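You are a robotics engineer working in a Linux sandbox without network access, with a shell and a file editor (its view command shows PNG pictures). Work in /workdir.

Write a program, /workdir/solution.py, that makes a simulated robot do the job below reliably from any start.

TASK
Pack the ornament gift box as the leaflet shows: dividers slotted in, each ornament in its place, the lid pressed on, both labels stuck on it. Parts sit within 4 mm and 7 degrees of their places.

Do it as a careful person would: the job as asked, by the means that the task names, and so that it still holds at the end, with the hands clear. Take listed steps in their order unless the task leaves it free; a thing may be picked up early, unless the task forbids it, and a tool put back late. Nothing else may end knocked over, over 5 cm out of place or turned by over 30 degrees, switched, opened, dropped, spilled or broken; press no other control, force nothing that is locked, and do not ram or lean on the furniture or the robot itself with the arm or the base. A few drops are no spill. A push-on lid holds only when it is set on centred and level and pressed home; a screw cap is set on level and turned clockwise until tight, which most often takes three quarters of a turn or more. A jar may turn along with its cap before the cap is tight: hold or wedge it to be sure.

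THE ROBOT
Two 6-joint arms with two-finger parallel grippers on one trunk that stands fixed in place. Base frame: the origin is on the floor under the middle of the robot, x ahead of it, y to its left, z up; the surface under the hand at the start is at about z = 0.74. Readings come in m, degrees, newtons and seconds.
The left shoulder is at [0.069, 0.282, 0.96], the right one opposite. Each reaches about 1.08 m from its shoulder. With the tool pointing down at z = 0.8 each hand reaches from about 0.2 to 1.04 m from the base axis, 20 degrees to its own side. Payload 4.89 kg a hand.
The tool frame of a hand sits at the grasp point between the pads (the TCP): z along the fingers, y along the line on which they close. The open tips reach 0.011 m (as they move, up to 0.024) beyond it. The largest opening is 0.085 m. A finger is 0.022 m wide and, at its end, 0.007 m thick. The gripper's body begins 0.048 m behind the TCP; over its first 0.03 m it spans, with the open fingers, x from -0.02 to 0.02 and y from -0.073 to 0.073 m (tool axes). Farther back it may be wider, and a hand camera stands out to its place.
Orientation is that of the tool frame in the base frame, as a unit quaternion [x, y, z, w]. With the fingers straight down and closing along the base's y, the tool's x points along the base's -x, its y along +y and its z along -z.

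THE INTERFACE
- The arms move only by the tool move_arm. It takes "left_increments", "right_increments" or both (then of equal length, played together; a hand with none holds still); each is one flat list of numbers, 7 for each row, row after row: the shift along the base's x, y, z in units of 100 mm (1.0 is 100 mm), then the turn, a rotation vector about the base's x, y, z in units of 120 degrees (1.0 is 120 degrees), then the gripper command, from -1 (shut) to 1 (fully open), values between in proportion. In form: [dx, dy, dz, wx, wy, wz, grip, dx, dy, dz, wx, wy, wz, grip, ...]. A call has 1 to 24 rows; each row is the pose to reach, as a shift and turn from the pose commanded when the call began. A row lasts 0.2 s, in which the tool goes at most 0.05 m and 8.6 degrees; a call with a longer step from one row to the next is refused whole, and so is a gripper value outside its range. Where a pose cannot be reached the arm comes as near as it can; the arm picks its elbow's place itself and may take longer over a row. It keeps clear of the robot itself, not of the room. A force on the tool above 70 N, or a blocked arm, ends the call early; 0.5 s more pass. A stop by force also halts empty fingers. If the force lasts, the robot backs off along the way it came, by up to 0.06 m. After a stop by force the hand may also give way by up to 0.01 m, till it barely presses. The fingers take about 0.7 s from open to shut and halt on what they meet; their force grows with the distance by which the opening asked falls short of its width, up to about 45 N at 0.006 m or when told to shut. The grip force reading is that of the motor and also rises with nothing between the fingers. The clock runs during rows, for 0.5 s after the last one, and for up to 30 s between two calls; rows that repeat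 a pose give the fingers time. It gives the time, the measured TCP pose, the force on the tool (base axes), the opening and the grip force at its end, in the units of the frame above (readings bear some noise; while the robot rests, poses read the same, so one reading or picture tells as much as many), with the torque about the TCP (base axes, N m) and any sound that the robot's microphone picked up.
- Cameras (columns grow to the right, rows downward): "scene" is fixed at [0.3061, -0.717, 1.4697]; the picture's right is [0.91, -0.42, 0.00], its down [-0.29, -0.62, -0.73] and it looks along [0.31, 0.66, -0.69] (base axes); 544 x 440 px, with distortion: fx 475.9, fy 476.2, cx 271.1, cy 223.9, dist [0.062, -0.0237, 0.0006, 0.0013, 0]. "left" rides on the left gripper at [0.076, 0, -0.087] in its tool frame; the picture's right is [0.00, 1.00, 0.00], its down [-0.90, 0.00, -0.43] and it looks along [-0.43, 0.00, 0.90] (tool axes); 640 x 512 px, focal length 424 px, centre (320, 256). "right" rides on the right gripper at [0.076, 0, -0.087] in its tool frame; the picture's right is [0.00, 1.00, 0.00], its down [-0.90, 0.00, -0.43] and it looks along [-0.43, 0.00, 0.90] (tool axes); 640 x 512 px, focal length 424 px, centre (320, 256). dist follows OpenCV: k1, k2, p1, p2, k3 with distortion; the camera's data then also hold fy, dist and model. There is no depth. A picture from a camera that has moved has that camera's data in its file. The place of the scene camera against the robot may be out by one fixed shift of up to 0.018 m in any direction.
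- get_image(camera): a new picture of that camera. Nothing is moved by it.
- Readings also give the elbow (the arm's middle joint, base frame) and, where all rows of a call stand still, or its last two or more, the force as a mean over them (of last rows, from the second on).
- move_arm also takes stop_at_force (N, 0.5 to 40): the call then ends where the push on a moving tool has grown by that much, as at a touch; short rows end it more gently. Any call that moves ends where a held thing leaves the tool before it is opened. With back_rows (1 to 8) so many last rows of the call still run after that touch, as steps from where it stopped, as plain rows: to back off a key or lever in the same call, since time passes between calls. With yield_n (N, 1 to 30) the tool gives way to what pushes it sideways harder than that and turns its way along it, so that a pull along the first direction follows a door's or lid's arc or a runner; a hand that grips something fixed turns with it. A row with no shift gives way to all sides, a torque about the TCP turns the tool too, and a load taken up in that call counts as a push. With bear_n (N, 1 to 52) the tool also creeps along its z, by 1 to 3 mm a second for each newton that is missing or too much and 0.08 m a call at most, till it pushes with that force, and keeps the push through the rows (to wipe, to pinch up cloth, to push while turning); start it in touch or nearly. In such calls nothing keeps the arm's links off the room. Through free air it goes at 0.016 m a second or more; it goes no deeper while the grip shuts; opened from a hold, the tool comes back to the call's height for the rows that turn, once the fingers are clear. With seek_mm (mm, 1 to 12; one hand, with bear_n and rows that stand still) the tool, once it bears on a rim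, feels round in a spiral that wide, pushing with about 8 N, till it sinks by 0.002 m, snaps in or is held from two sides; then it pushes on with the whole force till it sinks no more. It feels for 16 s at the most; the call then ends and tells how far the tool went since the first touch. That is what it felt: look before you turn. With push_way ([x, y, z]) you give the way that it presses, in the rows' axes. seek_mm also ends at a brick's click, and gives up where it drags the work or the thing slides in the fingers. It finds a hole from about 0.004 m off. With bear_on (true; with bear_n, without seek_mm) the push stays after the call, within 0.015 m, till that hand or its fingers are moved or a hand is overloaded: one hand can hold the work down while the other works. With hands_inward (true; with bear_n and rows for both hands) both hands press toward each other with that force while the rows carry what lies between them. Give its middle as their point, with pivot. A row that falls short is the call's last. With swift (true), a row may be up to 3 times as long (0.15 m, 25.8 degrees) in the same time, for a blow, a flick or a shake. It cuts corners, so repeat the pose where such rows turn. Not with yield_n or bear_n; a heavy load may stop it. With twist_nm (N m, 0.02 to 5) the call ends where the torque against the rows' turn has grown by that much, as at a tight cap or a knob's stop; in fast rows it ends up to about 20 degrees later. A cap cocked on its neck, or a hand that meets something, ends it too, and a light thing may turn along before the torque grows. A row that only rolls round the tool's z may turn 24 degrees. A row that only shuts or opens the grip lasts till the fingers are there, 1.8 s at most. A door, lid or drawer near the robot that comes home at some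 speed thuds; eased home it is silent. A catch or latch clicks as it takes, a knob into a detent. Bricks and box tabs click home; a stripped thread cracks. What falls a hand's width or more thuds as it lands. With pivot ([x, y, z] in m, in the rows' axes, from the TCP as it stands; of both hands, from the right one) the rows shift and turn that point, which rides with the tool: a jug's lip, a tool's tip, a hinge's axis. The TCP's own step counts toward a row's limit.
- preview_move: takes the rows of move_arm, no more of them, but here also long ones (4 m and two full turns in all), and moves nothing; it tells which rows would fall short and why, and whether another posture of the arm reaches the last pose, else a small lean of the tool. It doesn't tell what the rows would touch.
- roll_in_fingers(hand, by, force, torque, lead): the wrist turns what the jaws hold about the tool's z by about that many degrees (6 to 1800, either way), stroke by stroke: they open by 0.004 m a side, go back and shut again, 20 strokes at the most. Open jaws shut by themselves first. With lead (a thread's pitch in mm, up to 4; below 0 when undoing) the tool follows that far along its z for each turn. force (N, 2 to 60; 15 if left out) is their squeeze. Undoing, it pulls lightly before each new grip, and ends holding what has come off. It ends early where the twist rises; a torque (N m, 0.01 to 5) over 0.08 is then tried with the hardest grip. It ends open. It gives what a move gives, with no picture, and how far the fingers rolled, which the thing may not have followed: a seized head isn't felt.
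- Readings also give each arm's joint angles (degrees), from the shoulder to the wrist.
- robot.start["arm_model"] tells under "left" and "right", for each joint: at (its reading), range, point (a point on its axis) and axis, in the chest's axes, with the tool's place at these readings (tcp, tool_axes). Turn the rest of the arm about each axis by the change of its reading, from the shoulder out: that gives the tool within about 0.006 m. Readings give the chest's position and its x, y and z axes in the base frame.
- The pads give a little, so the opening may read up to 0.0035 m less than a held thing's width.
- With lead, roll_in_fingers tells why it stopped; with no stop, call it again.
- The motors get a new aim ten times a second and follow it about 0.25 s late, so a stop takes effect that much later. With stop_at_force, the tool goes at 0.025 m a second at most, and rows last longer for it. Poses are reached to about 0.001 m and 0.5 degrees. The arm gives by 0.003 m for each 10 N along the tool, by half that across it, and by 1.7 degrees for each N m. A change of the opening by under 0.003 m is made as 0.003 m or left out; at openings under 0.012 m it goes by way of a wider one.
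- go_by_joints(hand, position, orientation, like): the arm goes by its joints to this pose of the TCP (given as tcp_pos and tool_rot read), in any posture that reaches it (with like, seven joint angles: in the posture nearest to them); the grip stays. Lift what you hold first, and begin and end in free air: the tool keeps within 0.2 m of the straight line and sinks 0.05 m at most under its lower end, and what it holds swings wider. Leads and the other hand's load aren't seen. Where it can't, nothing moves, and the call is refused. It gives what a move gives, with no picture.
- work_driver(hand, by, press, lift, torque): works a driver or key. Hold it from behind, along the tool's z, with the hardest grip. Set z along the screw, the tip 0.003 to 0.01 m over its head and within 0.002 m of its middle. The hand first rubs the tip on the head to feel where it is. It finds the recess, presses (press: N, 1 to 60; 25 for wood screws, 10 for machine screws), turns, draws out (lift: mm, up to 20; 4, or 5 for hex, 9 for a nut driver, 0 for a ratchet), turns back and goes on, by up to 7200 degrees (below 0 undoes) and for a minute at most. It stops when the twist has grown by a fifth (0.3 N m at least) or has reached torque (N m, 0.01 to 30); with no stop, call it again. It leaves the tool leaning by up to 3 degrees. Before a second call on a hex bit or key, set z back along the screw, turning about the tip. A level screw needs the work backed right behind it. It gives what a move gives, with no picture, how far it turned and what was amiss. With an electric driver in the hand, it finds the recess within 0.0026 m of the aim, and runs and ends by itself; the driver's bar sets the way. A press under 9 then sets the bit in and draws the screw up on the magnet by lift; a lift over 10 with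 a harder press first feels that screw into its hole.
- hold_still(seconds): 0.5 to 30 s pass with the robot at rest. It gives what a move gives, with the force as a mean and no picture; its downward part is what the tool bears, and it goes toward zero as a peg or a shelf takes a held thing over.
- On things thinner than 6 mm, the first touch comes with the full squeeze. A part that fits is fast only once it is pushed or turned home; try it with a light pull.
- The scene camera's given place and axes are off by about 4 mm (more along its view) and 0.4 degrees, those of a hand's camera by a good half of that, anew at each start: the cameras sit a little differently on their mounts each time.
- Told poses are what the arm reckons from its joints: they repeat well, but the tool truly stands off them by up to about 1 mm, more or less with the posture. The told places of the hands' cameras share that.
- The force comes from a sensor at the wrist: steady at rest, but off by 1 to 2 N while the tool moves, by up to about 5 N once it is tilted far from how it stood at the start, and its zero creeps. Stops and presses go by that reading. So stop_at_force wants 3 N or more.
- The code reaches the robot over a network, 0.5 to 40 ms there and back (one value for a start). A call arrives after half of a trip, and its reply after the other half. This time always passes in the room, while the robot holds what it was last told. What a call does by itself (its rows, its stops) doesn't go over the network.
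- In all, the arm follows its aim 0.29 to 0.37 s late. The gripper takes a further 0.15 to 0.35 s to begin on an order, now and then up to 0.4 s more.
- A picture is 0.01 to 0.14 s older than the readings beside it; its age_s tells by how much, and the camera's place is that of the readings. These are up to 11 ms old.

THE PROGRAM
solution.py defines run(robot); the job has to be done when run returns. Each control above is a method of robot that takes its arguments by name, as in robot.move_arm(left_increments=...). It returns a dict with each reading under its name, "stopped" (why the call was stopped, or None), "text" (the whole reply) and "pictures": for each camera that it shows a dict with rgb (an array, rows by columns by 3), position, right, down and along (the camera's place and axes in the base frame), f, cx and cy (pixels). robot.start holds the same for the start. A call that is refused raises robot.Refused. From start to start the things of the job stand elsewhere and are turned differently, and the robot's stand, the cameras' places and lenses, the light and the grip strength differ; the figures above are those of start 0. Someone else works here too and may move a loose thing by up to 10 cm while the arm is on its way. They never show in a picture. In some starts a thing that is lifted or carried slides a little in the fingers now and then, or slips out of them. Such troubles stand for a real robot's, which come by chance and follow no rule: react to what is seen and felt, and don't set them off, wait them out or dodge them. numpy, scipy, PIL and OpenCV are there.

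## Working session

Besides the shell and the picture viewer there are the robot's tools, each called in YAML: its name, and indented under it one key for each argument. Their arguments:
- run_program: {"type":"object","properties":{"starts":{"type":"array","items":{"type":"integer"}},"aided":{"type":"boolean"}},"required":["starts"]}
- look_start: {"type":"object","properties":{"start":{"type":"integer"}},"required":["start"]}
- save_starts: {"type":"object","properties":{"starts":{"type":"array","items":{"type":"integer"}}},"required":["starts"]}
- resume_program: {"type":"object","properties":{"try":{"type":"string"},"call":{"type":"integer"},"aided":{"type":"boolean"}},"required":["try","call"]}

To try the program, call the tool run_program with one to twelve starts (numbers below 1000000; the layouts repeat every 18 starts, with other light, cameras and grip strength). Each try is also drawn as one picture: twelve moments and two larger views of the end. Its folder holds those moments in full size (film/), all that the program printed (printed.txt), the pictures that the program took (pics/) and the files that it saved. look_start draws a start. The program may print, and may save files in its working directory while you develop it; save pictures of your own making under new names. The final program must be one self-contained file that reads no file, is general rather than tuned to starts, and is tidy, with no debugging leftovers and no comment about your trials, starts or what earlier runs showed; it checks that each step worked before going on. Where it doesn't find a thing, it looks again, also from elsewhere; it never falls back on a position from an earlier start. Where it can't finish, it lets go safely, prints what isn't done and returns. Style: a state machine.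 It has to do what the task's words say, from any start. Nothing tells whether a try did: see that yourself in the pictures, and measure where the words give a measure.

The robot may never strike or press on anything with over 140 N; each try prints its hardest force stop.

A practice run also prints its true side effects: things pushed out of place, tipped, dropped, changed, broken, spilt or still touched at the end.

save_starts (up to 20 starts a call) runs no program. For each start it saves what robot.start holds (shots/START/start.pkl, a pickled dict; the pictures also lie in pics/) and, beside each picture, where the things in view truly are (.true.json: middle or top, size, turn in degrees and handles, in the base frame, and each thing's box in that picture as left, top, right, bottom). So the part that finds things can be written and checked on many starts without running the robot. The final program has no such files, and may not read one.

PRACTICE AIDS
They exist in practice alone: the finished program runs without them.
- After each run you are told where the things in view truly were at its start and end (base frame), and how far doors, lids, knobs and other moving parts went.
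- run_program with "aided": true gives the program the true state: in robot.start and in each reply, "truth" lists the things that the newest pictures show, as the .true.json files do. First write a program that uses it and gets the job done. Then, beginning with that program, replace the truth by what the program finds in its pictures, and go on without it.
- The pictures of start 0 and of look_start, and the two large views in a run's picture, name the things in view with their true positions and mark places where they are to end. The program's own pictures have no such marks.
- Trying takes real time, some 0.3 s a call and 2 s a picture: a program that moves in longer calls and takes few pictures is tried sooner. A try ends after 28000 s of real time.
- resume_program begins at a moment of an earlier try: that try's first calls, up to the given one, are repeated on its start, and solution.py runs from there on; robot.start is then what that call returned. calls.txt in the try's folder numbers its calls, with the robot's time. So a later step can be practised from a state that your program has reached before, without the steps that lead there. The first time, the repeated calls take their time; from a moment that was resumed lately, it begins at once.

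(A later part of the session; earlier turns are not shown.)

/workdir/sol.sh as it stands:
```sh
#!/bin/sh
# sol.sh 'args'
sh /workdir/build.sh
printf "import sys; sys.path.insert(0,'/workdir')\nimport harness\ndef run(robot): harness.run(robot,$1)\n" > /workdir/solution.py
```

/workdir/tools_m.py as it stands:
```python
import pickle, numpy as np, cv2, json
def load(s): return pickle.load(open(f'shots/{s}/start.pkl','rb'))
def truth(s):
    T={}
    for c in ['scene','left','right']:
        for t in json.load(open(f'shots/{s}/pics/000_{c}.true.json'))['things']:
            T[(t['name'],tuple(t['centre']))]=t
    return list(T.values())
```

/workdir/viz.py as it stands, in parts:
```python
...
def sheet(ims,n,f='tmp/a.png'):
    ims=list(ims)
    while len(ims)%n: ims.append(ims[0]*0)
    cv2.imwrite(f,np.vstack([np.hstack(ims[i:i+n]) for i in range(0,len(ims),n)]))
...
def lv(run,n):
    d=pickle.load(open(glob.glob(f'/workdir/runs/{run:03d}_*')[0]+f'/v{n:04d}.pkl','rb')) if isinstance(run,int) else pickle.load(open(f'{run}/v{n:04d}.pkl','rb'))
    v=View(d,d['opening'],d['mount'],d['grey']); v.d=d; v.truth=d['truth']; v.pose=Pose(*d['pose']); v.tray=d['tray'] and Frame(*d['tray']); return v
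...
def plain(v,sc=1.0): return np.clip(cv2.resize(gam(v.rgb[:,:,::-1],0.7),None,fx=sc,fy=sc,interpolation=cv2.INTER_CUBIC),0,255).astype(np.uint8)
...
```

```bash
cd /workdir && cat src/55_ornament.py
```

```text
@dataclass
class Way:
    """How one kind of ornament is handled, in millimetres. The cells leave no room for the fingers
    round its place, so it is set down beside it and pushed, or let go from a little higher."""
    width: float            # between the pads
    squeeze: float          # the opening asked for
    release: float
    depth: float            # of the finger tips beyond its middle
    along: tuple            # places along it where it can be gripped
    down_y: float           # where it is set down
    drop: float = 0.0
    push: tuple = ()        # the y at which the pushing face starts and ends


WAYS = {
    "cone": Way(29.6, 26.6, 32, 5, (-4,), 32, push=(49.5, 39.3)),
    "yarn": Way(31, 26, 37, 4, (0,), 33.5, push=(52, 40.8)),
    "gold": Way(35, 32, 37, 2, (0,), 60.7, drop=25.5),
    "red": Way(35, 32, 37, 2, (0,), 60.7, drop=25.5),
    "cinnamon": Way(28, 24, 31, 5, (0, 15, -15, 28, -28), 49.5, push=(32, 47.5)),
    "sprig": Way(24, 22, 28, -6, (0, -12, 12), 22.8, drop=10.5),
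}
CAP_TILT = 50.0


class Ornament(Step):
    """Puts one ornament of a kind in its place: x, y (mm) and yaw in the tray."""
    vital = False

    def __init__(self, bench, name, kind, x, y, yaw):
        super().__init__(bench, name)
        self.kind, self.shape, self.way = kind, SHAPES[kind], WAYS[kind]
        self.place_in_tray = (x * MM, y * MM, self.shape.rest, yaw)
        self.thing = self.cap = self.view = None

    # ---- finding it

    def measure(self, views, frame, any_way=False, **plays):
        """Its frame near a rough one; None if nothing fits there."""
        turns = {"cone": np.arange(0, 360, 45), "sprig": (0, 180)}.get(self.kind, (0,)) if any_way else (0,)
        share, frame = max((fit_ornament(views, self.kind, frame.moved((0, 0, t)), **plays) for t in turns),
                           key=lambda fit: fit[0])
        if self.kind == "sprig":
            berries, by_berries = match_berries(views, frame)
            if berries > 0.45:
                across = by_berries.local(frame.pos)[1]
                frame = Frame(by_berries.place((0, across * (abs(across) > 0.003), 0)), by_berries.yaw)
        return frame if share > 0.5 else None

    def find(self):
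        bench = self.bench
        likely = [t for t in bench.things if t.kind == self.kind
                  or (SHAPES[t.kind].colour == self.shape.colour and t.blur > 0.3)]
        if not likely:
            return State.SEARCH
        wanted = min(likely, key=lambda t: (t.kind != self.kind) + length(t.frame.pos - bench.tray.pos))
        self.view = bench.look_at(wanted.frame.pos)
        bench.things.remove(wanted)
        bench.note(self.view)
        near = [t for t in bench.things if t.kind == self.kind and length(t.frame.pos - wanted.frame.pos) < 0.04]
        if not near:
            return State.FIND
        self.thing = min(near, key=lambda t: t.blur + length(t.frame.pos - wanted.frame.pos))
        start = self.view.on_level(self.view.project(self.thing.frame.pos), TABLE + 0.002 + self.shape.rest)
        frame = self.measure([self.view], Frame(start, self.thing.frame.yaw), True, z_play=0.3)
        if frame is None:
            bench.things.remove(self.thing)
            return State.FIND
        self.thing.frame = frame
        self.cap = self.look_for_cap() if self.kind in BAUBLES else None
        return State.PICK

    def look_for_cap(self):
        centre, arm = self.thing.frame.pos, self.bench.arm
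        cap = find_cap([self.view], self.kind, centre)
        for yaw in arm.outward(centre) + np.array([0, 80, 155, -155, -80]):
            pose = next(self.bench.viewpoints(arm, centre, 0.17, 63, yaw + span(15, 15)), None) if cap is None else None
            if pose and self.can_go(arm, pose):
                self.bench.travel(arm, pose, rest=2)
                view = arm.look()
                cap = find_cap([view], self.kind, (self.measure([self.view, view], self.thing.frame, z_play=10) or self.thing.frame).pos)
        return cap

    # ---- choosing a grip

    def holding(self, twist, lean=(0.0, 0.0, 0.0), along=0.0, depth=None):
        depth = self.way.depth if depth is None else depth
        return Hold(Pose(np.array([along * MM, 0.0, 0.0]), twist, lean).backed(tip_reach(self.way.width * MM) - depth * MM))

    def upright_grips(self, arm, frame, cap):
        """Picks after which the hand can put it straight down in the tray, each with its hold."""
        if cap is not None:
            first = np.cross(cap, (1.0, 0.01, 0.0) if cap[2] > 0.99 else UP)
            for angle, twist in itertools.product(range(0, 360, 15), (0, 180)):
                across = turn(cap * angle) @ first / length(first)
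                hold = self.holding(twist)
                axes = np.column_stack([np.cross(across, cap), across, cap]) @ turn([0.0, -CAP_TILT, 0.0])
                pick = pose_from(frame.pos + axes @ hold.tool.pos, axes @ hold.tool.axes, 0.0)
                if length(pick.lean) < 58 and abs(across[2]) < 0.3:
                    yield arm.unwound(pick), hold
        else:
            for along, twist in itertools.product(self.way.along, (0, 180)):
                hold = self.holding(twist, along=along)
                for yaw in range(0, 360, 15) if self.kind in BALLS else (0,):
                    yield hold.pose(arm, frame.moved((0, 0, yaw))), hold

    def openings(self):
        return 2 * self.shape.half[1] + np.array([0.016, 0.008])

    def set_down(self, turned=0.0):
        x, y, z, yaw = self.place_in_tray
        return self.bench.in_tray((x, np.sign(y) * self.way.down_y * MM, z + self.way.drop * MM, yaw + turned))

    def plan_direct(self, frame, cap):
        bench = self.bench
        clutter = bench.clutter(self.thing, max(TABLE, frame.pos[2] - self.shape.rest))
        for arm in bench.nearer_first(frame.pos):
            room, moves, ends = bench.room(arm), [], {}
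            blocks = np.vstack([room, clutter])
            for (pick, hold), turned in itertools.product(self.upright_grips(arm, frame, cap),
                                                          (0, 180) if self.kind == "cinnamon" else (0,)):
                put = hold.pose(arm, self.set_down(turned))
                key = tuple(np.r_[put.pos, put.yaw].round(4))
                if key not in ends:
                    around = [put.shifted(y * heading(put.yaw + 90)) for y in (-0.035, 0.035)]
                    ends[key] = bench.is_free(arm, around + [put.at_height(CRUISE)], 0.03, room)
                for opening in self.openings() if ends[key] else ():
                    gap = self.grasp_gap(arm, pick, opening, self.way.width * MM, blocks)
                    if gap >= 0:
                        turns = abs(pick.yaw - arm.outward(pick.pos)) + abs(put.yaw - arm.outward(put.pos))
                        cost = 0.00002 * turns + 0.3 * abs(hold.tool.pos[0]) - opening - min(gap, 0.006)
                        moves.append((cost, len(moves), Move(arm, pick, opening, hold, turn=turned), put))
                        break
            for _, _, move, put in sorted(moves)[:6]:
                if self.can_go(arm, move.pick.backed(0.05), put.at_height(CRUISE)):
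                    return move
        return None

    def any_grips(self):
        """All holds in which it can be moved, the plainest first."""
        leans = [size * heading(way) for size in (12, 22, 32, 40, 48) for way in range(0, 360, 30)]
        twists = range(0, 360, 30) if self.kind in BALLS else (0, 180)
        for skew, depth in ((0, 4), (0, 0), (25, 3), (-25, 3), (0, -3), (45, 2), (-45, 2)):
            for lean, along, twist in itertools.product([np.zeros(3)] + leans, self.way.along, twists):
                if not (skew and self.kind in BALLS):
                    yield self.holding(twist + skew, lean, along, depth), self.holding(twist, lean @ spin(skew), along, depth), skew

    def plan_aside(self):
        """A move to a free place on the table, from where it can be taken straight to the tray."""
        bench, frame = self.bench, self.thing.frame
        clutter = bench.clutter(self.thing, max(TABLE, frame.pos[2] - self.shape.rest))
        spots = bench.free_spots()
        spots = spots[:3] + spots[3::max(1, len(spots) // 8)]
        arms = [(arm, np.vstack([bench.room(arm), clutter])) for arm in bench.nearer_first(frame.pos)]
        for (taking, hold, skew), (arm, blocks) in itertools.product(self.any_grips(), arms):
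            pick = taking.pose(arm, frame)
            if arm.joints(pick) is None:
                continue
            wider = 0.03 * np.tan(np.radians(abs(skew))) * 1.2
            opening = next((o for o in self.openings() + wider if self.grasp_gap(arm, pick, o, self.way.width * MM, blocks) >= 0), None)
            if opening is None or not self.can_go(arm, pick.backed(0.05)):
                continue
            holds = [self.holding(0, (pitch, 0.0, 0.0)) for pitch in (0, 18, -45)] if self.kind in BALLS else [hold]
            for held, spot, yaw in itertools.product(holds, spots, span(135, 45)):
                aside = Frame(spot + self.shape.rest * UP, arm.outward(spot) + yaw - held.tool.yaw)
                put = held.pose(arm, aside)
                cap = None if self.cap is None else put.axes @ pick.axes.T @ self.cap
                if cap is not None and cap[2] < 0.35:
                    continue
                if (self.grasp_gap(arm, put, self.way.release * MM + 0.004, self.way.width * MM,
                                   np.vstack([bench.room(arm), bench.clutter(self.thing)])) >= 0
                        and self.can_go(arm, pick.backed(0.05), put.backed(0.05)) and self.plan_direct(aside, cap)):
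                    return Move(arm, pick, opening, held, aside)
        return None

    # ---- moving it

    def pick(self):
        planned = self.thing.frame
        self.move = move = self.plan_direct(planned, self.cap) or self.plan_aside()
        if move is None:
            raise Trouble("no arm can take it")
        view = self.hover()
        frame = self.measure([self.view, view], planned, z_play=3)
        again = frame and self.measure([view], frame, z_play=0.01)
        if again is None or length(again.pos - frame.pos) > 0.003 or length(flat(frame.pos - planned.pos)) > 0.005:
            self.bench.note(view)
            return State.FIND
        frame = Frame(frame.pos, planned.yaw) if self.kind in BALLS else frame
        move.pick = Hold.of(planned, move.pick).pose(move.arm, frame)
        reach = self.shape.half[0] - self.shape.half[1]
        self.take(self.way.squeeze * MM, (0.018, 0.04), np.linspace((-reach, 0, 0), (reach, 0, 0), 5), 0.02)
        self.bench.things.remove(self.thing)
        return State.SET_ASIDE if move.aside else State.PLACE

    def set_aside(self):
        bench, move, arm = self.bench, self.move, self.move.arm
        put = move.hold.pose(arm, move.aside)
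        bench.travel(arm, put.raised(0.035))
        if not arm.holds:
            raise Trouble("it has slipped out of the fingers")
        arm.touch(put, 4)
        arm.grip(self.way.release * MM + 0.004)
        arm.go(put.backed(0.05), step=0.012, rest=0)
        bench.things.append(Thing(self.kind, move.aside))
        return State.FIND

    def place(self):
        move, arm = self.move, self.move.arm
        if move.aside:
            return State.SET_ASIDE
        view = self.show_tray(move.hold.pose(arm, self.set_down(move.turn)).at_height(CRUISE - 0.02))
        expected = move.hold.frame(arm.actual)
        frame = self.measure([view], expected, yaw_play=0.3, z_play=0.01)
        if frame is not None:
            slide = expected.local(frame.pos)[0]
            move.hold = Hold.of(Frame(expected.place((slide, 0, 0)), expected.yaw), arm.actual)
        put = move.hold.pose(arm, self.set_down(move.turn))
        arm.go(put.at_height(RIM + 0.045), rest=0)
        if arm.touch(put, 4) and arm.pose.pos[2] > put.pos[2] + 0.005:
            raise Trouble("it met something on the way down")
        arm.grip(self.way.release * MM)
        arm.go(put.at_height(RIM + 0.04), step=0.008, rest=0)
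        if self.way.push:
            self.push(arm, *self.way.push)
        return State.CHECK

    def push(self, arm, start, end):
        """Pushes it across its cell with the back of the shut fingers."""
        x, y, _, yaw = self.place_in_tray

        def pose(face):
            at = self.bench.in_tray((x + self.way.along[0] * MM * np.cos(np.radians(yaw)),
                                     np.sign(y) * (face - 13 * np.sign(end - start)) * MM, 0.003, 0))
            return tips_at(at.pos, arm.pose.yaw + wrap(at.yaw - arm.pose.yaw, 180))

        arm.go(pose(start).at_height(RIM + 0.04), opening=0.0, rest=4)
        if arm.touch(pose(start), 5) and arm.pose.pos[2] > pose(start).pos[2] + 0.004:
            raise Trouble("the fingers met something beside it")
        arm.go(pose(end), step=0.001)
        back = pose(end - np.sign(end - start))
        arm.go(back, back.at_height(RIM + 0.04), step=0.012, rest=0)

    def check(self):
        bench = self.bench
        view = bench.look_at(bench.in_tray(self.place_in_tray).pos, 0.21, bench.arm if self.move else None)
        if not bench.track_tray(view):
            bench.refind_tray(bench.arm)
            return State.CHECK
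        goal = bench.in_tray(self.place_in_tray)
        bench.note(view)
        near = [t for t in bench.things if SHAPES[t.kind].colour == self.shape.colour
                and (np.abs(goal.local(t.frame.pos))[:2] < 0.02).all()]
        frame = self.measure([view], goal, z_play=0.01)
        if frame is None or length(frame.pos - goal.pos) > 0.02:
            return State.FIND
        for thing in near:
            bench.things.remove(thing)
        self.error = np.r_[goal.local(frame.pos)[:2] / MM, 0 if self.kind in BALLS else wrap(frame.yaw - goal.yaw)]
        bench.packed.append((self.kind, self.place_in_tray))
        return State.DONE
```

```bash
cd /workdir && cat src/60_lid.py src/70_run.py harness.py
```

```text
LID_ON = RIM + 0.0025       # height of its top when it is home
BOW_MIDDLE = 0.008          # over the lid's top


def fit_bow(view, point):
    return fit_ornament([view], "bow", Frame(point, 0.0), z_play=0.01)


class Lid(Step):
    """Takes the lid by its bow and presses it onto the tray."""

    def __init__(self, bench):
        super().__init__(bench, "the lid")
        self.snapped = False

    def measure(self):
        """Looks closely at each red thing that may be the bow until the lid shows under one."""
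        bench = self.bench
        places = [bench.lid.pos] if bench.lid else []
        bench.lid = None
        for _ in range(8):
            likely = [t for t in bench.things if t.kind == "bow" or (SHAPES[t.kind].colour == "red" and t.blur > 0.35)]
            if not places and not likely:
                return False
            wanted = None if places else min(likely, key=lambda t: t.frame.pos[1] - (t.kind == "bow"))
            view = bench.look_at(places.pop() if places else wanted.frame.pos, 0.3, slant=10)
            bench.things = [t for t in bench.things if t is not wanted]
            bench.note(view)
            for bow in [t for t in bench.things if t.kind == "bow" and t.blur < 0.4]:
                start = view.on_level(view.project(bow.frame.pos), LID_TOP + BOW_MIDDLE)
                share, frame = fit_lid(view, fit_bow(view, start)[1].pos, LID_TOP)
                if share > 0.35:
                    bench.lid = frame
                    bench.things = [t for t in bench.things if length(flat(t.frame.pos - frame.pos)) > 0.05]
                    return True
                bow.blur = 0.41 + length(flat(view.pos - bow.frame.pos))
        return False

    def find(self):
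        return State.PICK if self.measure() else State.SEARCH

    def goal(self, turned, height=0.0):
        return Frame(at_height(self.bench.tray.pos, LID_ON + height), self.bench.tray.yaw + turned)

    def plan(self):
        bench = self.bench
        clutter = bench.clutter(but=bench.lid)
        for lean in [np.zeros(3)] + [size * heading(way) for size in (10, 20, 30) for way in (0, 180, 90, 270)]:
            for arm in bench.nearer_first(bench.lid.pos):
                room, moves = bench.room(arm), []
                for twist, turned in itertools.product((90, 270, 0, 180), (0, 180)):
                    hold = Hold(tips_at((0, 0, 0.0025 + 0.0003 * length(lean)), twist, lean, 0.036))
                    pick, put = hold.pose(arm, bench.lid), hold.pose(arm, self.goal(turned))
                    if (self.grasp_gap(arm, pick, 0.06, 0.036, np.vstack([room, clutter])) >= 0
                            and bench.is_free(arm, [put, put.raised(0.07)], 0.036, room)):
                        cost = abs(pick.yaw - put.yaw) + 0.5 * abs(put.yaw - arm.outward(put.pos)) + 200 * (twist % 180 == 0)
                        moves.append((cost, len(moves), Move(arm, pick, 0.06, hold, turn=turned), put))
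                for _, _, move, put in sorted(moves):
                    if self.can_go(arm, move.pick.backed(0.05), put.raised(0.07)):
                        return move
        raise Trouble("no arm can take it")

    def pick(self):
        bench = self.bench
        self.move = move = self.plan()
        view = self.hover()
        share, bow = fit_bow(view, bench.lid.pos + BOW_MIDDLE * UP)
        if share < 0.5 or length(flat(bow.pos - bench.lid.pos)) > 0.004:
            bench.lid = None
            bench.note(view)
            return State.FIND
        share, frame = fit_outline([view], LID, home_in([view], LID, bench.lid, 0.003, 1.5)[1])
        move.pick = move.hold.pose(move.arm, frame if share > 0.25 else bench.lid)
        self.take(0.031, (0.032, 0.046), corners(span(0.1, 0.05), span(0.07, 0.035), (-0.015,)), 0.022)
        bench.lid = None
        return State.PLACE

    def place(self):
        move, arm = self.move, self.move.arm

        def pose(height):
            return move.hold.pose(arm, self.goal(move.turn, height))

        for height, reach in ((0.07, 0.008), (0.036, 0.002)):
            if height > 0.05:
                view = self.show_tray(pose(height))
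            else:
                arm.go(pose(height), step=0.015, rest=2)
                view = arm.look()
                self.bench.track_tray(view)
            share, frame = fit_outline([view], LID, home_in([view], LID, move.hold.frame(arm.actual), reach, 500 * reach)[1])
            if share > 0.25:
                move.hold = Hold.of(frame, arm.actual)
        arm.go(pose(0.036), step=0.003)
        if arm.touch(pose(0.004), 4) and arm.pose.pos[2] > pose(0.007).pos[2]:
            raise Trouble("it caught on the tray's rim")
        weight = arm.force[2]
        for depth in np.arange(-0.002, 0.03, 0.0015):
            arm.follow(pose(-depth), step=0.002)
            self.snapped = "snap" in str(arm.reading.get("heard"))
            if self.snapped or arm.force[2] - weight > 52:
                break
        arm.follow(replace(arm.pose, pos=at_height(arm.pose.pos, max(arm.actual.pos[2], pose(0.0).pos[2]))), step=0.003)
        arm.grip(0.06)
        arm.go(arm.pose.backed(0.05), step=0.015, rest=0)
        return State.CHECK

    def check(self):
        bench = self.bench
        view = bench.look_at(bench.tray.pos, 0.3, slant=10)
        if not bench.track_tray(view):
            bench.refind_tray(bench.arm)
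            return State.CHECK
        share, bow = fit_bow(view, self.goal(0.0, BOW_MIDDLE).pos)
        if share < 0.4 or length(flat(bow.pos - bench.tray.pos)) > 0.008:
            bench.note(view)
            return State.FIND
        if not self.snapped:
            raise Trouble("it did not snap home")
        bench.lid = self.goal(0.0)
        return State.DONE


class Label(Step):
    """Peels a label off the dispenser and sticks it on the lid, while the other hand holds the box."""
    vital = False
    PLACES = ((-0.0683, -0.0522), (0.068, -0.0523))
    STRIP = 0.0167          # a label bends at each third of its length

    def __init__(self, bench, name, index):
        super().__init__(bench, name)
        self.index, self.y = index, (0.032, -0.032)[index]

    def is_on_dispenser(self, view):
        spots = self.bench.dispenser.place(corners(span(0.008, 0.002) - 0.012, self.y + span(0.008, 0.002), (0.0,)))
        return view.lookup(view.colours["lime"], view.project(spots)).mean() < 0.5

    def find(self):
        bench = self.bench
        view = bench.look_at(bench.dispenser.pos, 0.24, slant=10)
        score, frame = find_dispenser([view])
        if score < 0.35:
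            return State.SEARCH
        bench.dispenser = fit_outline([view], DISPENSER, frame)[1]
        bench.dispenser.yaw += 180 * (abs(wrap(frame.yaw - self.facing)) > 90)
        if not self.is_on_dispenser(view):
            raise Trouble("it is not on the dispenser")
        return State.PICK

    @cached_property
    def facing(self):
        return self.bench.dispenser.yaw

    def search(self):
        super().search()
        score, frame = find_dispenser(self.bench.views)
        if score > 0.15:
            self.bench.dispenser = frame
        return State.FIND

    def goal(self, index, turned):
        lid = Frame(at_height(self.bench.tray.pos, LID_ON), self.bench.tray.yaw + turned)
        return Frame(lid.place((*self.PLACES[index], 0.0)), lid.yaw)

    def over_lid(self, arm, goal, side, height, lean=0.0):
        return arm.unwound(tips_at(goal.place((-self.STRIP / 2, 0, height)), goal.yaw + side, lean * heading(goal.yaw)))

    def laying(self, arm, index, turned, side):
        goal = self.goal(index, turned)
        return [self.over_lid(arm, goal, side, *step) for step in ((0.06, 25), (0.015, 25), (0.0, 0))]

    def holding(self, arm, poses):
        """The pose in which the other hand holds the lid down, as far as can be from this one."""
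        bench, other = self.bench, self.bench.other(arm)
        blocks = np.vstack([bench.room(other, pose) for pose in poses] + [block(bench.lid, (0, 0, 0), (0, 0, 0), 0.026)])
        choices = []
        for x, y, way, yaw in itertools.product((-0.09, 0.0, 0.09), (-0.062, 0.062), range(0, 360, 45), (-90, 90, 180)):
            pose = other.unwound(tips_at(at_height(bench.tray.place((x, y, 0)), LID_ON), way + yaw, 32 * heading(way)))
            gap = min(clearance(blocks, other.spheres(p, 0.0)) for p in (pose, pose.raised(0.04)))
            choices.append((-gap, len(choices), pose))
        return next((pose for gap, _, pose in sorted(choices) if gap < -0.012), None)

    def plan(self):
        bench, dispenser = self.bench, self.bench.dispenser
        turns = (0, 180) if bench.label_turn is None else (bench.label_turn,)
        for lean, arm, turned, side in itertools.product((45, 38, 30), bench.nearer_first(dispenser.pos - (0, 0.2, 0)), turns, (90, -90)):
            pick = arm.unwound(tips_at(dispenser.place((-0.0328, self.y, 0.0005)), dispenser.yaw + side, lean * heading(dispenser.yaw)))
            room, poses = bench.room(arm), self.laying(arm, self.index, turned, side)
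            both = all(any(bench.is_free(arm, self.laying(arm, index, turned, s), 0.046, room) for s in (90, -90)) for index in (0, 1))
            if (both and bench.is_free(arm, [pick, pick.backed(0.03), pick.raised(0.05)] + poses, 0.046, room)
                    and self.holding(arm, poses) and self.can_go(arm, pick.backed(0.03), poses[0])
                    and arm.reaches(*bench.route(arm, pick.backed(0.03), room), pick)):
                return Move(arm, pick, 0.0365 * np.cos(np.radians(lean)), Hold(Pose(np.zeros(3), side)), turn=turned)
        raise Trouble("no arm can take it")

    def pick(self):
        bench = self.bench
        self.move = move = self.plan()
        arm, bench.label_turn = move.arm, move.turn
        bench.travel(arm, move.pick.backed(0.03), opening=move.opening, rest=2)
        view = arm.look()
        share, frame = fit_outline([view], DISPENSER, bench.dispenser)
        if share < 0.3 or length(frame.pos - bench.dispenser.pos) > 0.002:
            return State.FIND
        if arm.touch(move.pick, 5):
            raise Trouble("the fingers met something on the way to it")
        arm.grip(0.0)
        arm.go(move.pick.raised(0.05), step=0.005)
        if self.is_on_dispenser(arm.look()):
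            raise Trouble("it did not come off the dispenser")
        return State.PLACE

    def place(self):
        bench, move, arm = self.bench, self.move, self.move.arm
        other, side = bench.other(arm), move.hold.tool.yaw
        poses = self.laying(arm, self.index, move.turn, side)
        bench.travel(arm, poses[0], rest=2)
        if not bench.track_tray(arm.look()):
            bench.refind_tray(arm)
            return State.PLACE
        holding = self.holding(arm, self.laying(arm, self.index, move.turn, side))
        bench.travel(other, holding.raised(0.02), arm.pose, opening=0.0, rest=3)
        if not other.touch(holding.raised(-0.01), 5):
            raise Trouble("the other hand did not meet the lid")
        other.follow(other.pose.raised(-0.005), step=0.002)
        bench.arm = arm
        bench.track_tray(arm.look())
        goal = self.goal(self.index, move.turn)
        arm.go(self.over_lid(arm, goal, side, 0.04, 25), rest=0)
        arm.go(self.over_lid(arm, goal, side, 0.015, 25), self.over_lid(arm, goal, side, 0.004), step=0.003)
        arm.touch(self.over_lid(arm, goal, side, -0.008), 8, step=0.002)
        arm.follow(self.over_lid(arm, goal, side, 0.002), step=0.003)
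        for opening in (0.008, 0.014, 0.02, 0.028, 0.036, 0.046):
            arm.grip(opening)
        arm.go(arm.pose.raised(0.02), step=0.003)
        for opening in (0.027, 0.0):
            pressing = arm.unwound(tips_at(goal.pos, goal.yaw + side, opening=opening))
            arm.go(pressing.raised(0.012), opening=opening, rest=4)
            arm.touch(pressing.raised(-0.008), 10, step=0.002)
            arm.go(pressing.raised(0.012), step=0.003, rest=0)
        arm.go(arm.pose.at_height(CRUISE))
        other.go(holding.raised(0.03), step=0.004)
        return State.CHECK

    def check(self):
        goal = self.goal(self.index, self.bench.label_turn or 0)
        self.view = self.bench.look_at(goal.pos, 0.2, self.bench.arm)
        return State.DONE


# ------------------------------------------------------------------ the state machine

PATIENCE = {State.SEARCH: 3, State.SET_ASIDE: 4, State.RECOVER: 5}      # visits to a state within one step


def agenda(bench):
    """The steps in the leaflet's order."""
    ornaments = [("pine cone", "cone", 83.7, 24.8, 0), ("yarn ball", "yarn", 84, -24.8, 0),
                 ("gold bauble", "gold", 84, -61.3, 0), ("red bauble", "red", 84, 61.3, 0),
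                 ("cinnamon bundle", "cinnamon", 0, 60.4, 0), ("berry sprig", "sprig", 0, 21.7, 0)]
    return [Survey(bench),
            Divider(bench, "the long divider", RACK[0], 0.0),
            Divider(bench, "the first short divider", RACK[1], 0.0573),
            Divider(bench, "the second short divider", RACK[2], -0.0573),
            *(Ornament(bench, f"the {which} {name}", kind, sign * x, sign * y, yaw + 90 - 90 * sign)
              for name, kind, x, y, yaw in ornaments for which, sign in (("first", 1), ("second", -1))),
            Lid(bench),
            Label(bench, "the price label", 0),
            Label(bench, "the caution label", 1)]


def carry_out(step):
    """Runs a step from state to state. Returns why it could not be done, or None."""
    state, visits, reason = State.FIND, Counter(), "it was not found"
    while state is not State.DONE:
        visits[state] += 1
        if visits[state] > PATIENCE.get(state, 10):
            return reason
        try:
            state = getattr(step, state.value)()
        except Trouble as trouble:
            reason, state = str(trouble), State.RECOVER
            print(f"{step.name}: {reason}")
    return None


def run(robot):
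    bench = Bench(robot)
    steps, undone = agenda(bench), []
    while steps:
        step = steps.pop(0)
        reason = carry_out(step)
        if reason:
            undone.append(f"{step.name} ({reason})")
            with suppress(Trouble):
                step.let_go()
            if step.vital:
                undone += [later.name for later in steps]
                break
    for arm in (bench.arm, bench.other(bench.arm)):
        with suppress(Trouble):
            if arm.pose.pos[2] < arm.park.pos[2] - 0.05:
                bench.travel(arm, arm.park, bench.other(arm).pose)
    print("Not done: " + "; ".join(undone) if undone else "The box is packed.")
# development wrapper: logs states, compares with truth when aided
import sys; sys.path.insert(0,'/workdir')
import core, pickle, time, traceback, os, json
from core import *
np.set_printoptions(precision=1,suppress=True,linewidth=200)
KIND={'red bauble':'red','gold bauble':'gold','red yarn ball':'yarn','gilded pine cone':'cone','berry sprig':'sprig','cinnamon bundle':'cinnamon'}
class Spy:
    def __init__(s,robot): s._r=robot; s.n=0; s.pics=0; s.truth=None; s.t=0; s.log=open('moves.txt','w')
    def __getattr__(s,k):
        v=getattr(s._r,k)
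        if k in('move_arm','get_image','preview_move','hold_still'):
            def f(**kw):
                r=v(**kw); s.n+=1
                if k=='get_image': s.truth=r.get('truth'); s.pics+=1
                if k=='move_arm':
                    s.t=r['time']
                    h='left' if 'left_increments' in kw else 'right'
                    if r['stopped'] and 'as much as was asked' not in r['stopped']: print('      !',s.n,r['stopped'][:90],'w %.1f'%(r[h+'_gripper_width']*1000))
                    print(s.n,h[0],'t%.0f'%s.t,np.array(r[h+'_tcp_pos'])*1000,'F',np.array(r[h+'_ft_force']),'T',np.array(r[h+'_wrist_torque'])*1000,'w %.1f'%(r[h+'_gripper_width']*1000),'rows',len(kw[h+'_increments'])//7,'stop',kw.get('stop_at_force'),(r['stopped'] or '')[:60],file=s.log,flush=True)
                    if r.get('heard'): print('      heard',s.n,r['heard'])
                return r
            return f
        return v
def tframe(x):
    k=KIND.get(x['name']); c=np.array(x['centre'],float)
    return Frame(c,x['yaw']-(90 if k in('cone','sprig') else 0))
def ttray(spy,b):
    t=[x for x in spy.truth or [] if 'kraft tray' in x['name']]
    return t and Frame(at_height(t[0]['centre'],RIM),b.tray.yaw+wrap(t[0]['yaw']-b.tray.yaw,180))
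def run(robot,first=0,restore=None,hook=None,last=99):
    spy=Spy(robot); S={}; real=sys.stdout; sys.stdout=open('log.txt','w',buffering=1)
    look=Arm.look
    def look2(a):
        v=look(a); v.call=spy.n; S['v']=v
        pickle.dump(dict(rgb=v.rgb.astype(np.uint8),f=v.f,cx=v.centre[0],cy=v.centre[1],position=v.told_pos,right=v.told_axes[:,0],down=v.told_axes[:,1],along=v.told_axes[:,2],opening=a.opening,mount=a.mount,grey=a.grey,truth=spy.truth,pose=(a.actual.pos,a.actual.yaw,a.actual.lean),tray=S['b'].tray and (S['b'].tray.pos,S['b'].tray.yaw),tag=S.get('tag')),open('v%04d.pkl'%spy.n,'wb'))
        return v
    Arm.look=look2
    ag=core.agenda
    def agenda2(b):
        S['b']=b; steps=ag(b)
        if restore:
            d=pickle.load(open(restore,'rb')); spy.n=d.pop('n')
            for n,(m,g,ask,p) in d.pop('arms').items(): a=b.arms[n]; a.mount,a.grey,a.asked=m,g,ask; a.pose=pose_from(*a._measured(),p)
            b.arm=b.arms[d.pop('arm')]; b.racked=[r for r in RACK if r in d['racked']]; d.pop('racked'); b.__dict__.update(d)
        for i,st in enumerate(steps):
            st.i=i
            for name in [s.value for s in State if hasattr(st,s.value)]:
                def wrapd(st=st,name=name,f=getattr(st,name)):
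                    S['tag']=(st.name,name); print('--',st.name,name,file=spy.log); n0=spy.n; t0=time.process_time()
                    if name=='find' and not hasattr(st,'begun'):
                        st.begun=1; print('#%d %s  @%d t=%.0f'%(st.i,st.name,spy.n,spy.t))
                        d={k:v for k,v in b.__dict__.items() if k not in('arms','arm')}; d['n']=spy.n; d['arm']=b.arm.name; d['arms']={n:(a.mount,a.grey,a.asked,a.pose.yaw) for n,a in b.arms.items()}
                        if st.i: pickle.dump({**d,'views':[slim(v) for v in b.views]},open('state%02d.pkl'%st.i,'wb'))
                    try: r=f()
                    finally: pass
                    o=''
                    m=st.move
                    if name=='pick' and m: o+=' %s lean %.0f yaw %.0f open %.0f w %.1f %s'%(m.arm.name,length(m.pick.lean),m.pick.yaw,m.opening*1000,m.arm.opening*1000,'ASIDE' if m.aside else '')
                    if name=='check' and hasattr(st,'error'): o+=' err %s'%st.error
                    if st.i==0 and name=='check': o+=' %s %s lid %s'%(b.arms['left'].mount,b.arms['right'].mount,b.lid)
                    T=b.tray and ttray(spy,b)
                    if T and name in('check','place'):
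                        o+=' trayerr %s'%np.r_[T.local(b.tray.pos)[:2]*1000,b.tray.yaw-T.yaw]
                        if isinstance(st,Ornament) and name=='check':
                            g=b.in_tray(st.place_in_tray); G=Frame(T.place((*st.place_in_tray[:2],0)),T.yaw+st.place_in_tray[3])
                            xs=[x for x in spy.truth if KIND.get(x['name'])==st.kind and length(flat(G.local(x['centre'])))<.03]
                            for x in xs: o+=' TRUE %s tilt %s'%(np.r_[G.local(x['centre'])[:2]*1000,wrap(tframe(x).yaw-G.yaw)],x['tilt'])
                    if hook: o+=hook(st,name,r,spy,S) or ''
                    print('   %s>%s @%d cpu %.0f%s'%(name,r.value,spy.n,time.process_time()-t0,o))
                    return r
                setattr(st,name,wrapd)
        return steps[first:last+1]
    core.agenda=agenda2
    try: core.run(spy)
    except Exception: traceback.print_exc(file=sys.stdout)
    finally: core.agenda=ag; Arm.look=look
    print('calls',spy.n,'pics',spy.pics,'t',spy.t); sys.stdout=real; L=open('log.txt').read().splitlines(); print('\n'.join(L[-2:])[-400:])
def slim(v):
    import copy; w=copy.copy(v); w.__dict__.pop('colours',None); w.rgb=v.rgb.astype(np.uint8); return w
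```

```bash
cd /workdir && sh sol.sh "" && ls -la --time-style=full-iso runs/044_start6/log.txt runs/044_start7/log.txt runs/044_start6/v00*.pkl runs/044_start7/v00*.pkl | awk '{print $7,$9}' | sed -n '1p;2p;$p' ; ls -t --time-style=full-iso -l runs/044_start6/v*.pkl | awk '{print $7,$9}' | sed -n '1p;$p'; ls -t --time-style=full-iso -l runs/044_start7/v*.pkl | awk '{print $7,$9}' | sed -n '1p;$p'; python3 lg.py 044:6 16 18 | cut -c1-200; cat viz.py lg.py mv.py off.py
```

```text
09:19:19.232383324 runs/044_start6/v0004.pkl
09:19:22.008009414 runs/044_start6/v0007.pkl
09:22:19.468671259 runs/044_start7/v0097.pkl
09:37:05.187470084 runs/044_start6/v0597.pkl
09:19:19.232383324 runs/044_start6/v0004.pkl
09:38:52.495314297 runs/044_start7/v0675.pkl
09:19:18.544340862 runs/044_start7/v0004.pkl
===== 044_start6

#16 lid  @520: pk @530 right yaw -1 open 60 w 38.9; **it caught on the tray's rim; recover>place @537; **it caught on the tray's rim; recover>place @544; **it caught on the tray's rim; recover>place @
#17 price label  @575: **it did not come off the dispenser; ok @587 TRAY[-1.6 0.1 -0.1];
#18 caution label  @587: **no arm can take it; ok @597 TRAY[-1.6 0.1 -0.1];Not done: the second yarn ball (no arm can take it); the second gold bauble (it met something on the way down); the second be
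from core import *
from geo import lp,gam
def overlay(v,O,f,measure=None,sc=1.5):
    measure=measure or measure_edges
    m=measure(v,O,f); e=misfit(v,O,f,m)
    im=np.clip(cv2.resize(gam(v.rgb[:,:,::-1],0.7)*(0.6+0.4*v.clear[...,None]),None,fx=sc,fy=sc,interpolation=cv2.INTER_CUBIC),0,255).astype(np.uint8)
    px,_,_,seen=O.in_view(v,f.pos,f.yaw)
    for p in px[seen]: cv2.circle(im,tuple(((p+.5)*sc-.5).round().astype(int)),1,(255,0,0),-1)
    for p,x in zip(m[1],e): cv2.circle(im,tuple(((p+.5)*sc-.5).round().astype(int)),1,(0,255,0) if abs(x)<.8 else (0,0,255),-1)
    return im
def sheet(ims,n,f='tmp/a.png'):
    ims=list(ims)
    while len(ims)%n: ims.append(ims[0]*0)
    cv2.imwrite(f,np.vstack([np.hstack(ims[i:i+n]) for i in range(0,len(ims),n)]))
import pickle,glob
np.set_printoptions(precision=3,suppress=True,linewidth=200)
def lv(run,n):
    d=pickle.load(open(glob.glob(f'/workdir/runs/{run:03d}_*')[0]+f'/v{n:04d}.pkl','rb')) if isinstance(run,int) else pickle.load(open(f'{run}/v{n:04d}.pkl','rb'))
    v=View(d,d['opening'],d['mount'],d['grey']); v.d=d; v.truth=d['truth']; v.pose=Pose(*d['pose']); v.tray=d['tray'] and Frame(*d['tray']); return v
def ttray(v):
    t=[x for x in v.truth or [] if 'kraft tray' in x['name']]
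    return t and Frame(at_height(t[0]['centre'],RIM),v.tray.yaw+wrap(t[0]['yaw']-v.tray.yaw,180))
def plain(v,sc=1.0): return np.clip(cv2.resize(gam(v.rgb[:,:,::-1],0.7),None,fx=sc,fy=sc,interpolation=cv2.INTER_CUBIC),0,255).astype(np.uint8)
def dots(im,v,pts,col=(0,255,0),sc=1.0,r=1):
    for p in v.project(np.atleast_2d(pts)): cv2.circle(im,tuple(((p+.5)*sc-.5).round().astype(int)),r,col,-1)
    return im
# compact log: lg.py run [from step] [to step]
import sys,glob,re,os
for d in sorted(glob.glob('/workdir/runs/%03d_*'%int(sys.argv[1].split(':')[0]))):
    if ':' in sys.argv[1] and not d.endswith('start'+sys.argv[1].split(':')[1]): continue
    a,b=(int(sys.argv[2]) if len(sys.argv)>2 else 0),(int(sys.argv[3]) if len(sys.argv)>3 else 99)
    print('=====',d.split('/')[-1]); out=''; i=0
    for l in open(d+('/log.txt' if os.path.exists(d+'/log.txt') else '/printed.txt')):
        l=l.rstrip()
        if l.startswith('#'): i=int(l[1:].split()[0])
        if not a<=i<=b: continue
        if l.startswith('#'): out+='\n'+re.sub(r' t=\d+','',l.replace('the ','').replace('first ','1').replace('second ','2'))+':'; continue
        if re.match(r'\s+(find>pick|recover>check|search>find|set_aside>find|find>check)',l): continue
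        l=re.sub(r' cpu \d\b','',l); l=re.sub(r'\s+',' ',l); l=re.sub(r' trayerr \[([^]]*)\]',lambda m:' TRAY[%s]'%m[1] if max(abs(float(x)) for x in m[1].split())>1.5 else '',l)
        l=re.sub(r'stopped in row \d+ \(\w+ hand\): the ','',l).replace('; the commanded pose is now the','').replace('on the tool passed its limit at ','').replace('(the readings','').replace('held thing left the tool','LEFT')
        l=re.sub(r'^the [\w ]+: ',' **',l); l=re.sub(r'lid Frame.*?\)\)','',l).replace('[ ','[').replace('lean 0 ','').replace('pick>place','pk').replace('check>done','ok').replace('. ',' ')
        if re.fullmatch(r' ?place>check @\d+',l): continue
        out+=l+';'
    print(out)
import re,sys,glob
r,s=sys.argv[1].split(':'); a,b=map(int,sys.argv[2:4])
for l in open(glob.glob('/workdir/runs/%03d_start%s'%(int(r),s))[0]+'/moves.txt'):
    m=re.match(r'(\d+) ',l)
    if m and a<=int(m[1])<=b: print(re.sub(r'\s+',' ',re.sub(r'T \[.*?\] ','',l) if len(sys.argv)<5 else l).replace('stop None','').replace('stopped in row','!').replace('hand): the','')[:140])
from viz import *
import tools_m
KIND={'red bauble':'red','gold bauble':'gold','red yarn ball':'yarn','gilded pine cone':'cone','berry sprig':'sprig','cinnamon bundle':'cinnamon'}
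class Fake:
    def __init__(s,st=0): s.start=tools_m.load(st)
def bench(run,i):
    b=Bench(Fake()); d=pickle.load(open(f'{run}/state{i:02d}.pkl','rb')); d.pop('n')
    for n,(m,g,ask,p) in d.pop('arms').items(): a=b.arms[n]; a.mount,a.grey,a.asked=m,g,.085; a.pose=a.park
    b.arm=b.arms[d.pop('arm')]; b.racked=[r for r in RACK if r in d['racked']]; d.pop('racked'); b.__dict__.update(d)
    return b
def worst(blocks,sph):
    if sph is None: return None
    local = (sph[:, :3] - blocks[:, None, :3]) @ blocks[:, 3:12].reshape(-1, 3, 3)
    beyond = np.abs(local) - blocks[:, None, 12:15]
    d = np.linalg.norm(np.maximum(beyond, 0), axis=-1) + np.minimum(beyond.max(-1), 0)- blocks[:, 15:] - sph[:, 3]
    i,j=np.unravel_index(d.argmin(),d.shape); return round(d.min()*1000,1),'blk',blocks[i][[0,1,2,12,13,14,15]],'sph',j,sph[j]ls: cannot access 'runs/044_start6/log.txt': No such file or directory
ls: cannot access 'runs/044_start7/log.txt': No such file or directory
```

```bash
cd /workdir && ls runs/044_start6 | grep -v '^v0' | tr '\n' ' '; grep -n "lid\|label" runs/044_start6/printed.txt | head -40; sed -n 528,590p runs/044_start6/calls.txt | cut -c1-150 | head -64
```

```text
calls.txt film film.png moves.txt pics printed.txt solution.py state01.pkl state02.pkl state03.pkl state04.pkl state05.pkl state06.pkl state07.pkl state08.pkl state09.pkl state10.pkl state11.pkl state12.pkl state13.pkl state14.pkl state15.pkl state16.pkl state17.pkl state18.pkl 3:   check>done @38 cpu 16 [-1.3  1.5  0.7 -0.   0.1  0.1] [-0.2  0.2 -3.5  0.1 -0.2 -0.1] lid Frame(pos=array([ 0.8, -0.3,  0.8]), yaw=np.float64(89.03898943074721)) trayerr [-0.9 -0.   0.2]
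143:#16 the lid  @520 t=1046
146:the lid: it caught on the tray's rim
148:the lid: it caught on the tray's rim
150:the lid: it caught on the tray's rim
152:the lid: it caught on the tray's rim
157:#17 the price label  @575 t=1121
159:the price label: it did not come off the dispenser
162:#18 the caution label  @587 t=1140
164:the caution label: no arm can take it
528 1060.5 s move_arm
529 1062.7 s move_arm
530 1064.6 s move_arm
531 1068.3 s move_arm
532 1068.3 s get_image
533 1070.3 s move_arm
534 1070.3 s get_image
535 1071.7 s move_arm
536 1073.2 s move_arm
537 1074.9 s move_arm
538 1076.6 s move_arm
539 1076.6 s get_image
540 1078.6 s move_arm
541 1078.6 s get_image
542 1080.0 s move_arm
543 1081.5 s move_arm
544 1083.2 s move_arm
545 1084.9 s move_arm
546 1084.9 s get_image
547 1086.9 s move_arm
548 1086.9 s get_image
549 1088.3 s move_arm
550 1089.8 s move_arm
551 1091.5 s move_arm
552 1093.2 s move_arm
553 1093.2 s get_image
554 1095.2 s move_arm
555 1095.2 s get_image
556 1096.5 s move_arm
557 1098.5 s move_arm
558 1100.2 s move_arm
559 1101.9 s move_arm
560 1101.9 s get_image
561 1103.9 s move_arm
562 1103.9 s get_image
563 1105.3 s move_arm
564 1107.8 s move_arm
565 1109.1 s move_arm
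566 1110.2 s move_arm
567 1111.3 s move_arm
568 1112.4 s move_arm
569 1113.5 s move_arm
570 1114.6 s move_arm
571 1115.9 s move_arm
572 1117.4 s move_arm
573 1118.9 s move_arm
574 1121.0 s move_arm
575 1121.0 s get_image
576 1123.8 s move_arm
577 1123.8 s get_image
578 1124.1 s preview_move
579 1128.0 s move_arm
580 1128.0 s get_image
581 1130.4 s move_arm
582 1131.9 s move_arm
583 1135.0 s move_arm
584 1135.0 s get_image
585 1136.7 s move_arm
586 1140.4 s move_arm
587 1140.4 s get_image
588 1143.4 s move_arm
589 1143.4 s get_image
590 1144.3 s preview_move
```

```bash
cd /workdir && python3 mv.py 044:6 528 586 | cut -c1-120; python3 - <<'E'
from viz import *
R='runs/044_start6'
ims=[plain(lv(R,n),0.75) for n in (534,562,575,584)]
sheet(ims,2)
for n in (534,555,562,575):
    v=lv(R,n); print(n,[(x['name'][:12],np.array(x.get('centre',x.get('top')))*1000,x['yaw'],x.get('tilt')) for x in v.truth if 'lid' in x['name'] or 'tray' in x['name']])
E
```

```text
528 r t1060 [ 840.4 -329.1 795. ] F [1.3 0.9 0.5] w 60.5 rows 9 stop 6 
529 r t1063 [ 840.4 -329. 795.1] F [1.3 0.1 0.4] w 38.9 rows 2  
530 r t1065 [ 840.7 -328.9 854.6] F [ 0.6 0.1 -0.8] w 38.9 rows 6  
531 r t1068 [627.4 -40. 881.4] F [ 1.1 0.3 -0.2] w 38.9 rows 15  
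533 r t1070 [624.3 -39.5 847.2] F [ 1.3 0.4 -0.2] w 38.9 rows 5  
535 r t1072 [624.3 -39.5 847.3] F [ 1.2 0.4 -0.1] w 38.9 rows 2  
536 r t1073 [624.1 -39.3 839.1] F [1.5 0.4 0.7] w 38.9 rows 9 stop 4 ! 5 (right  force on the tool changed 
537 r t1075 [623.8 -39.2 889.1] F [ 1.1 0.4 -0.5] w 38.9 rows 5  
538 r t1077 [624.8 -40.9 881.7] F [1.3 0.4 0. ] w 38.9 rows 5  
540 r t1079 [624.9 -40.8 847.8] F [0.7 0.6 0.2] w 38.9 rows 5  
542 r t1080 [624.2 -40. 847.9] F [ 0.9 0.6 -0.2] w 38.9 rows 2  
543 r t1082 [624.9 -40.2 838.4] F [ 0.8 0.1 -0.1] w 38.9 rows 9 stop 4 ! 5 (right  force on the tool changed 
544 r t1083 [625.3 -39.5 888.9] F [ 1.1 0.6 -0.4] w 38.9 rows 5  
545 r t1085 [624.7 -40.6 882.1] F [ 0.8 -0.1 0. ] w 38.9 rows 5  
547 r t1087 [624.8 -43. 848.2] F [1.6 0.5 0.2] w 38.9 rows 5  
549 r t1088 [624.1 -42.5 848.1] F [1.6 0.5 0.2] w 38.9 rows 2  
550 r t1090 [624.3 -42.3 838.9] F [1.3 0.5 1.5] w 38.9 rows 9 stop 4 ! 5 (right  force on the tool changed 
551 r t1092 [624.4 -41.8 888.8] F [ 1. 0.1 -0.8] w 38.9 rows 5  
552 r t1093 [623.9 -42.6 881.8] F [1.4 0.5 0.1] w 38.9 rows 5  
554 r t1095 [629.7 -41.8 847.4] F [0.8 0.1 0.4] w 38.9 rows 5  
556 r t1096 [628.7 -43.3 847.2] F [ 1.3 0.8 -0.2] w 38.9 rows 2  
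557 r t1098 [628.8 -43.5 831.3] F [ 1.5 0.5 -0.7] w 38.9 rows 9 stop 4 ! 7 (right  force on the tool changed 
558 r t1100 [630.3 -42. 881.8] F [ 1.2 0.1 -1. ] w 38.9 rows 5  
559 r t1102 [629.7 -43. 881.4] F [ 1.3 0.2 -0.5] w 38.9 rows 5  
561 r t1104 [628.3 -40.7 848. ] F [1.3 0.3 0.4] w 38.9 rows 5  
563 r t1105 [628.3 -40.7 848.1] F [1.3 0.1 0.2] w 38.9 rows 2  
564 r t1108 [628.9 -40.6 816.4] F [1.1 0.1 0.4] w 38.9 rows 9 stop 4 
565 r t1109 [628.7 -40.6 815. ] F [1.2 0.9 2.6] w 38.9 rows 3  
566 r t1110 [628.9 -40.8 813.5] F [1.1 1.1 2.8] w 38.9 rows 2  
567 r t1111 [628.8 -40.4 812. ] F [1.6 0.8 2.4] w 38.9 rows 2  
568 r t1112 [628.8 -40.7 811.3] F [1.4 1.6 4.3] w 38.9 rows 2  
569 r t1114 [629.1 -40.6 811. ] F [1.2 0. 6.6] w 38.9 rows 2  
570 r t1115 [628.7 -40.7 810.1] F [1. 1.8 7.3] w 38.9 rows 2  
571 r t1116 [629.1 -40.7 811.7] F [ 1.5 -0.2 -1.5] w 38.9 rows 3  
572 r t1117 [629.1 -40.7 811.8] F [ 1.4 0.4 -0.4] w 60.5 rows 2  
573 r t1119 [630. -40.5 862. ] F [ 0.6 0.2 -0.5] w 60.5 rows 4  
574 r t1121 [631.3 -59.1 974.3] F [0.8 0.9 0. ] w 85.3 rows 7  
576 r t1124 [ 666.1 -261.9 912.7] F [0.6 0.9 0. ] w 85.3 rows 9  
579 r t1128 [ 586.2 -261.5 819.2] F [0.7 0.2 0.1] w 26.3 rows 12  
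581 r t1130 [ 604.7 -251.5 797.9] F [0.4 0.8 0. ] w 26.3 rows 8 stop 5 
582 r t1132 [ 604.7 -251.5 798. ] F [ 0. 0. -0.2] w 0.4 rows 2  
583 r t1135 [ 604.9 -251.6 848. ] F [ 0.5 0.4 -0.9] w 0.4 rows 12  
585 r t1137 [ 573.1 -267.3 883.2] F [ 1. 0.7 -0.4] w 0.4 rows 5  
586 r t1140 [692.1 20.7 877.3] F [0.6 0.7 0.1] w 85.3 rows 11  
534 [('large kraft ', array([628., -41., 762.]), -9.0, 0)]
555 [('large kraft ', array([628., -41., 762.]), -9.0, 0)]
562 [('large kraft ', array([628., -39., 762.]), -10.0, 0)]
575 [('large kraft ', array([628., -40., 762.]), -10.0, 0)]
```

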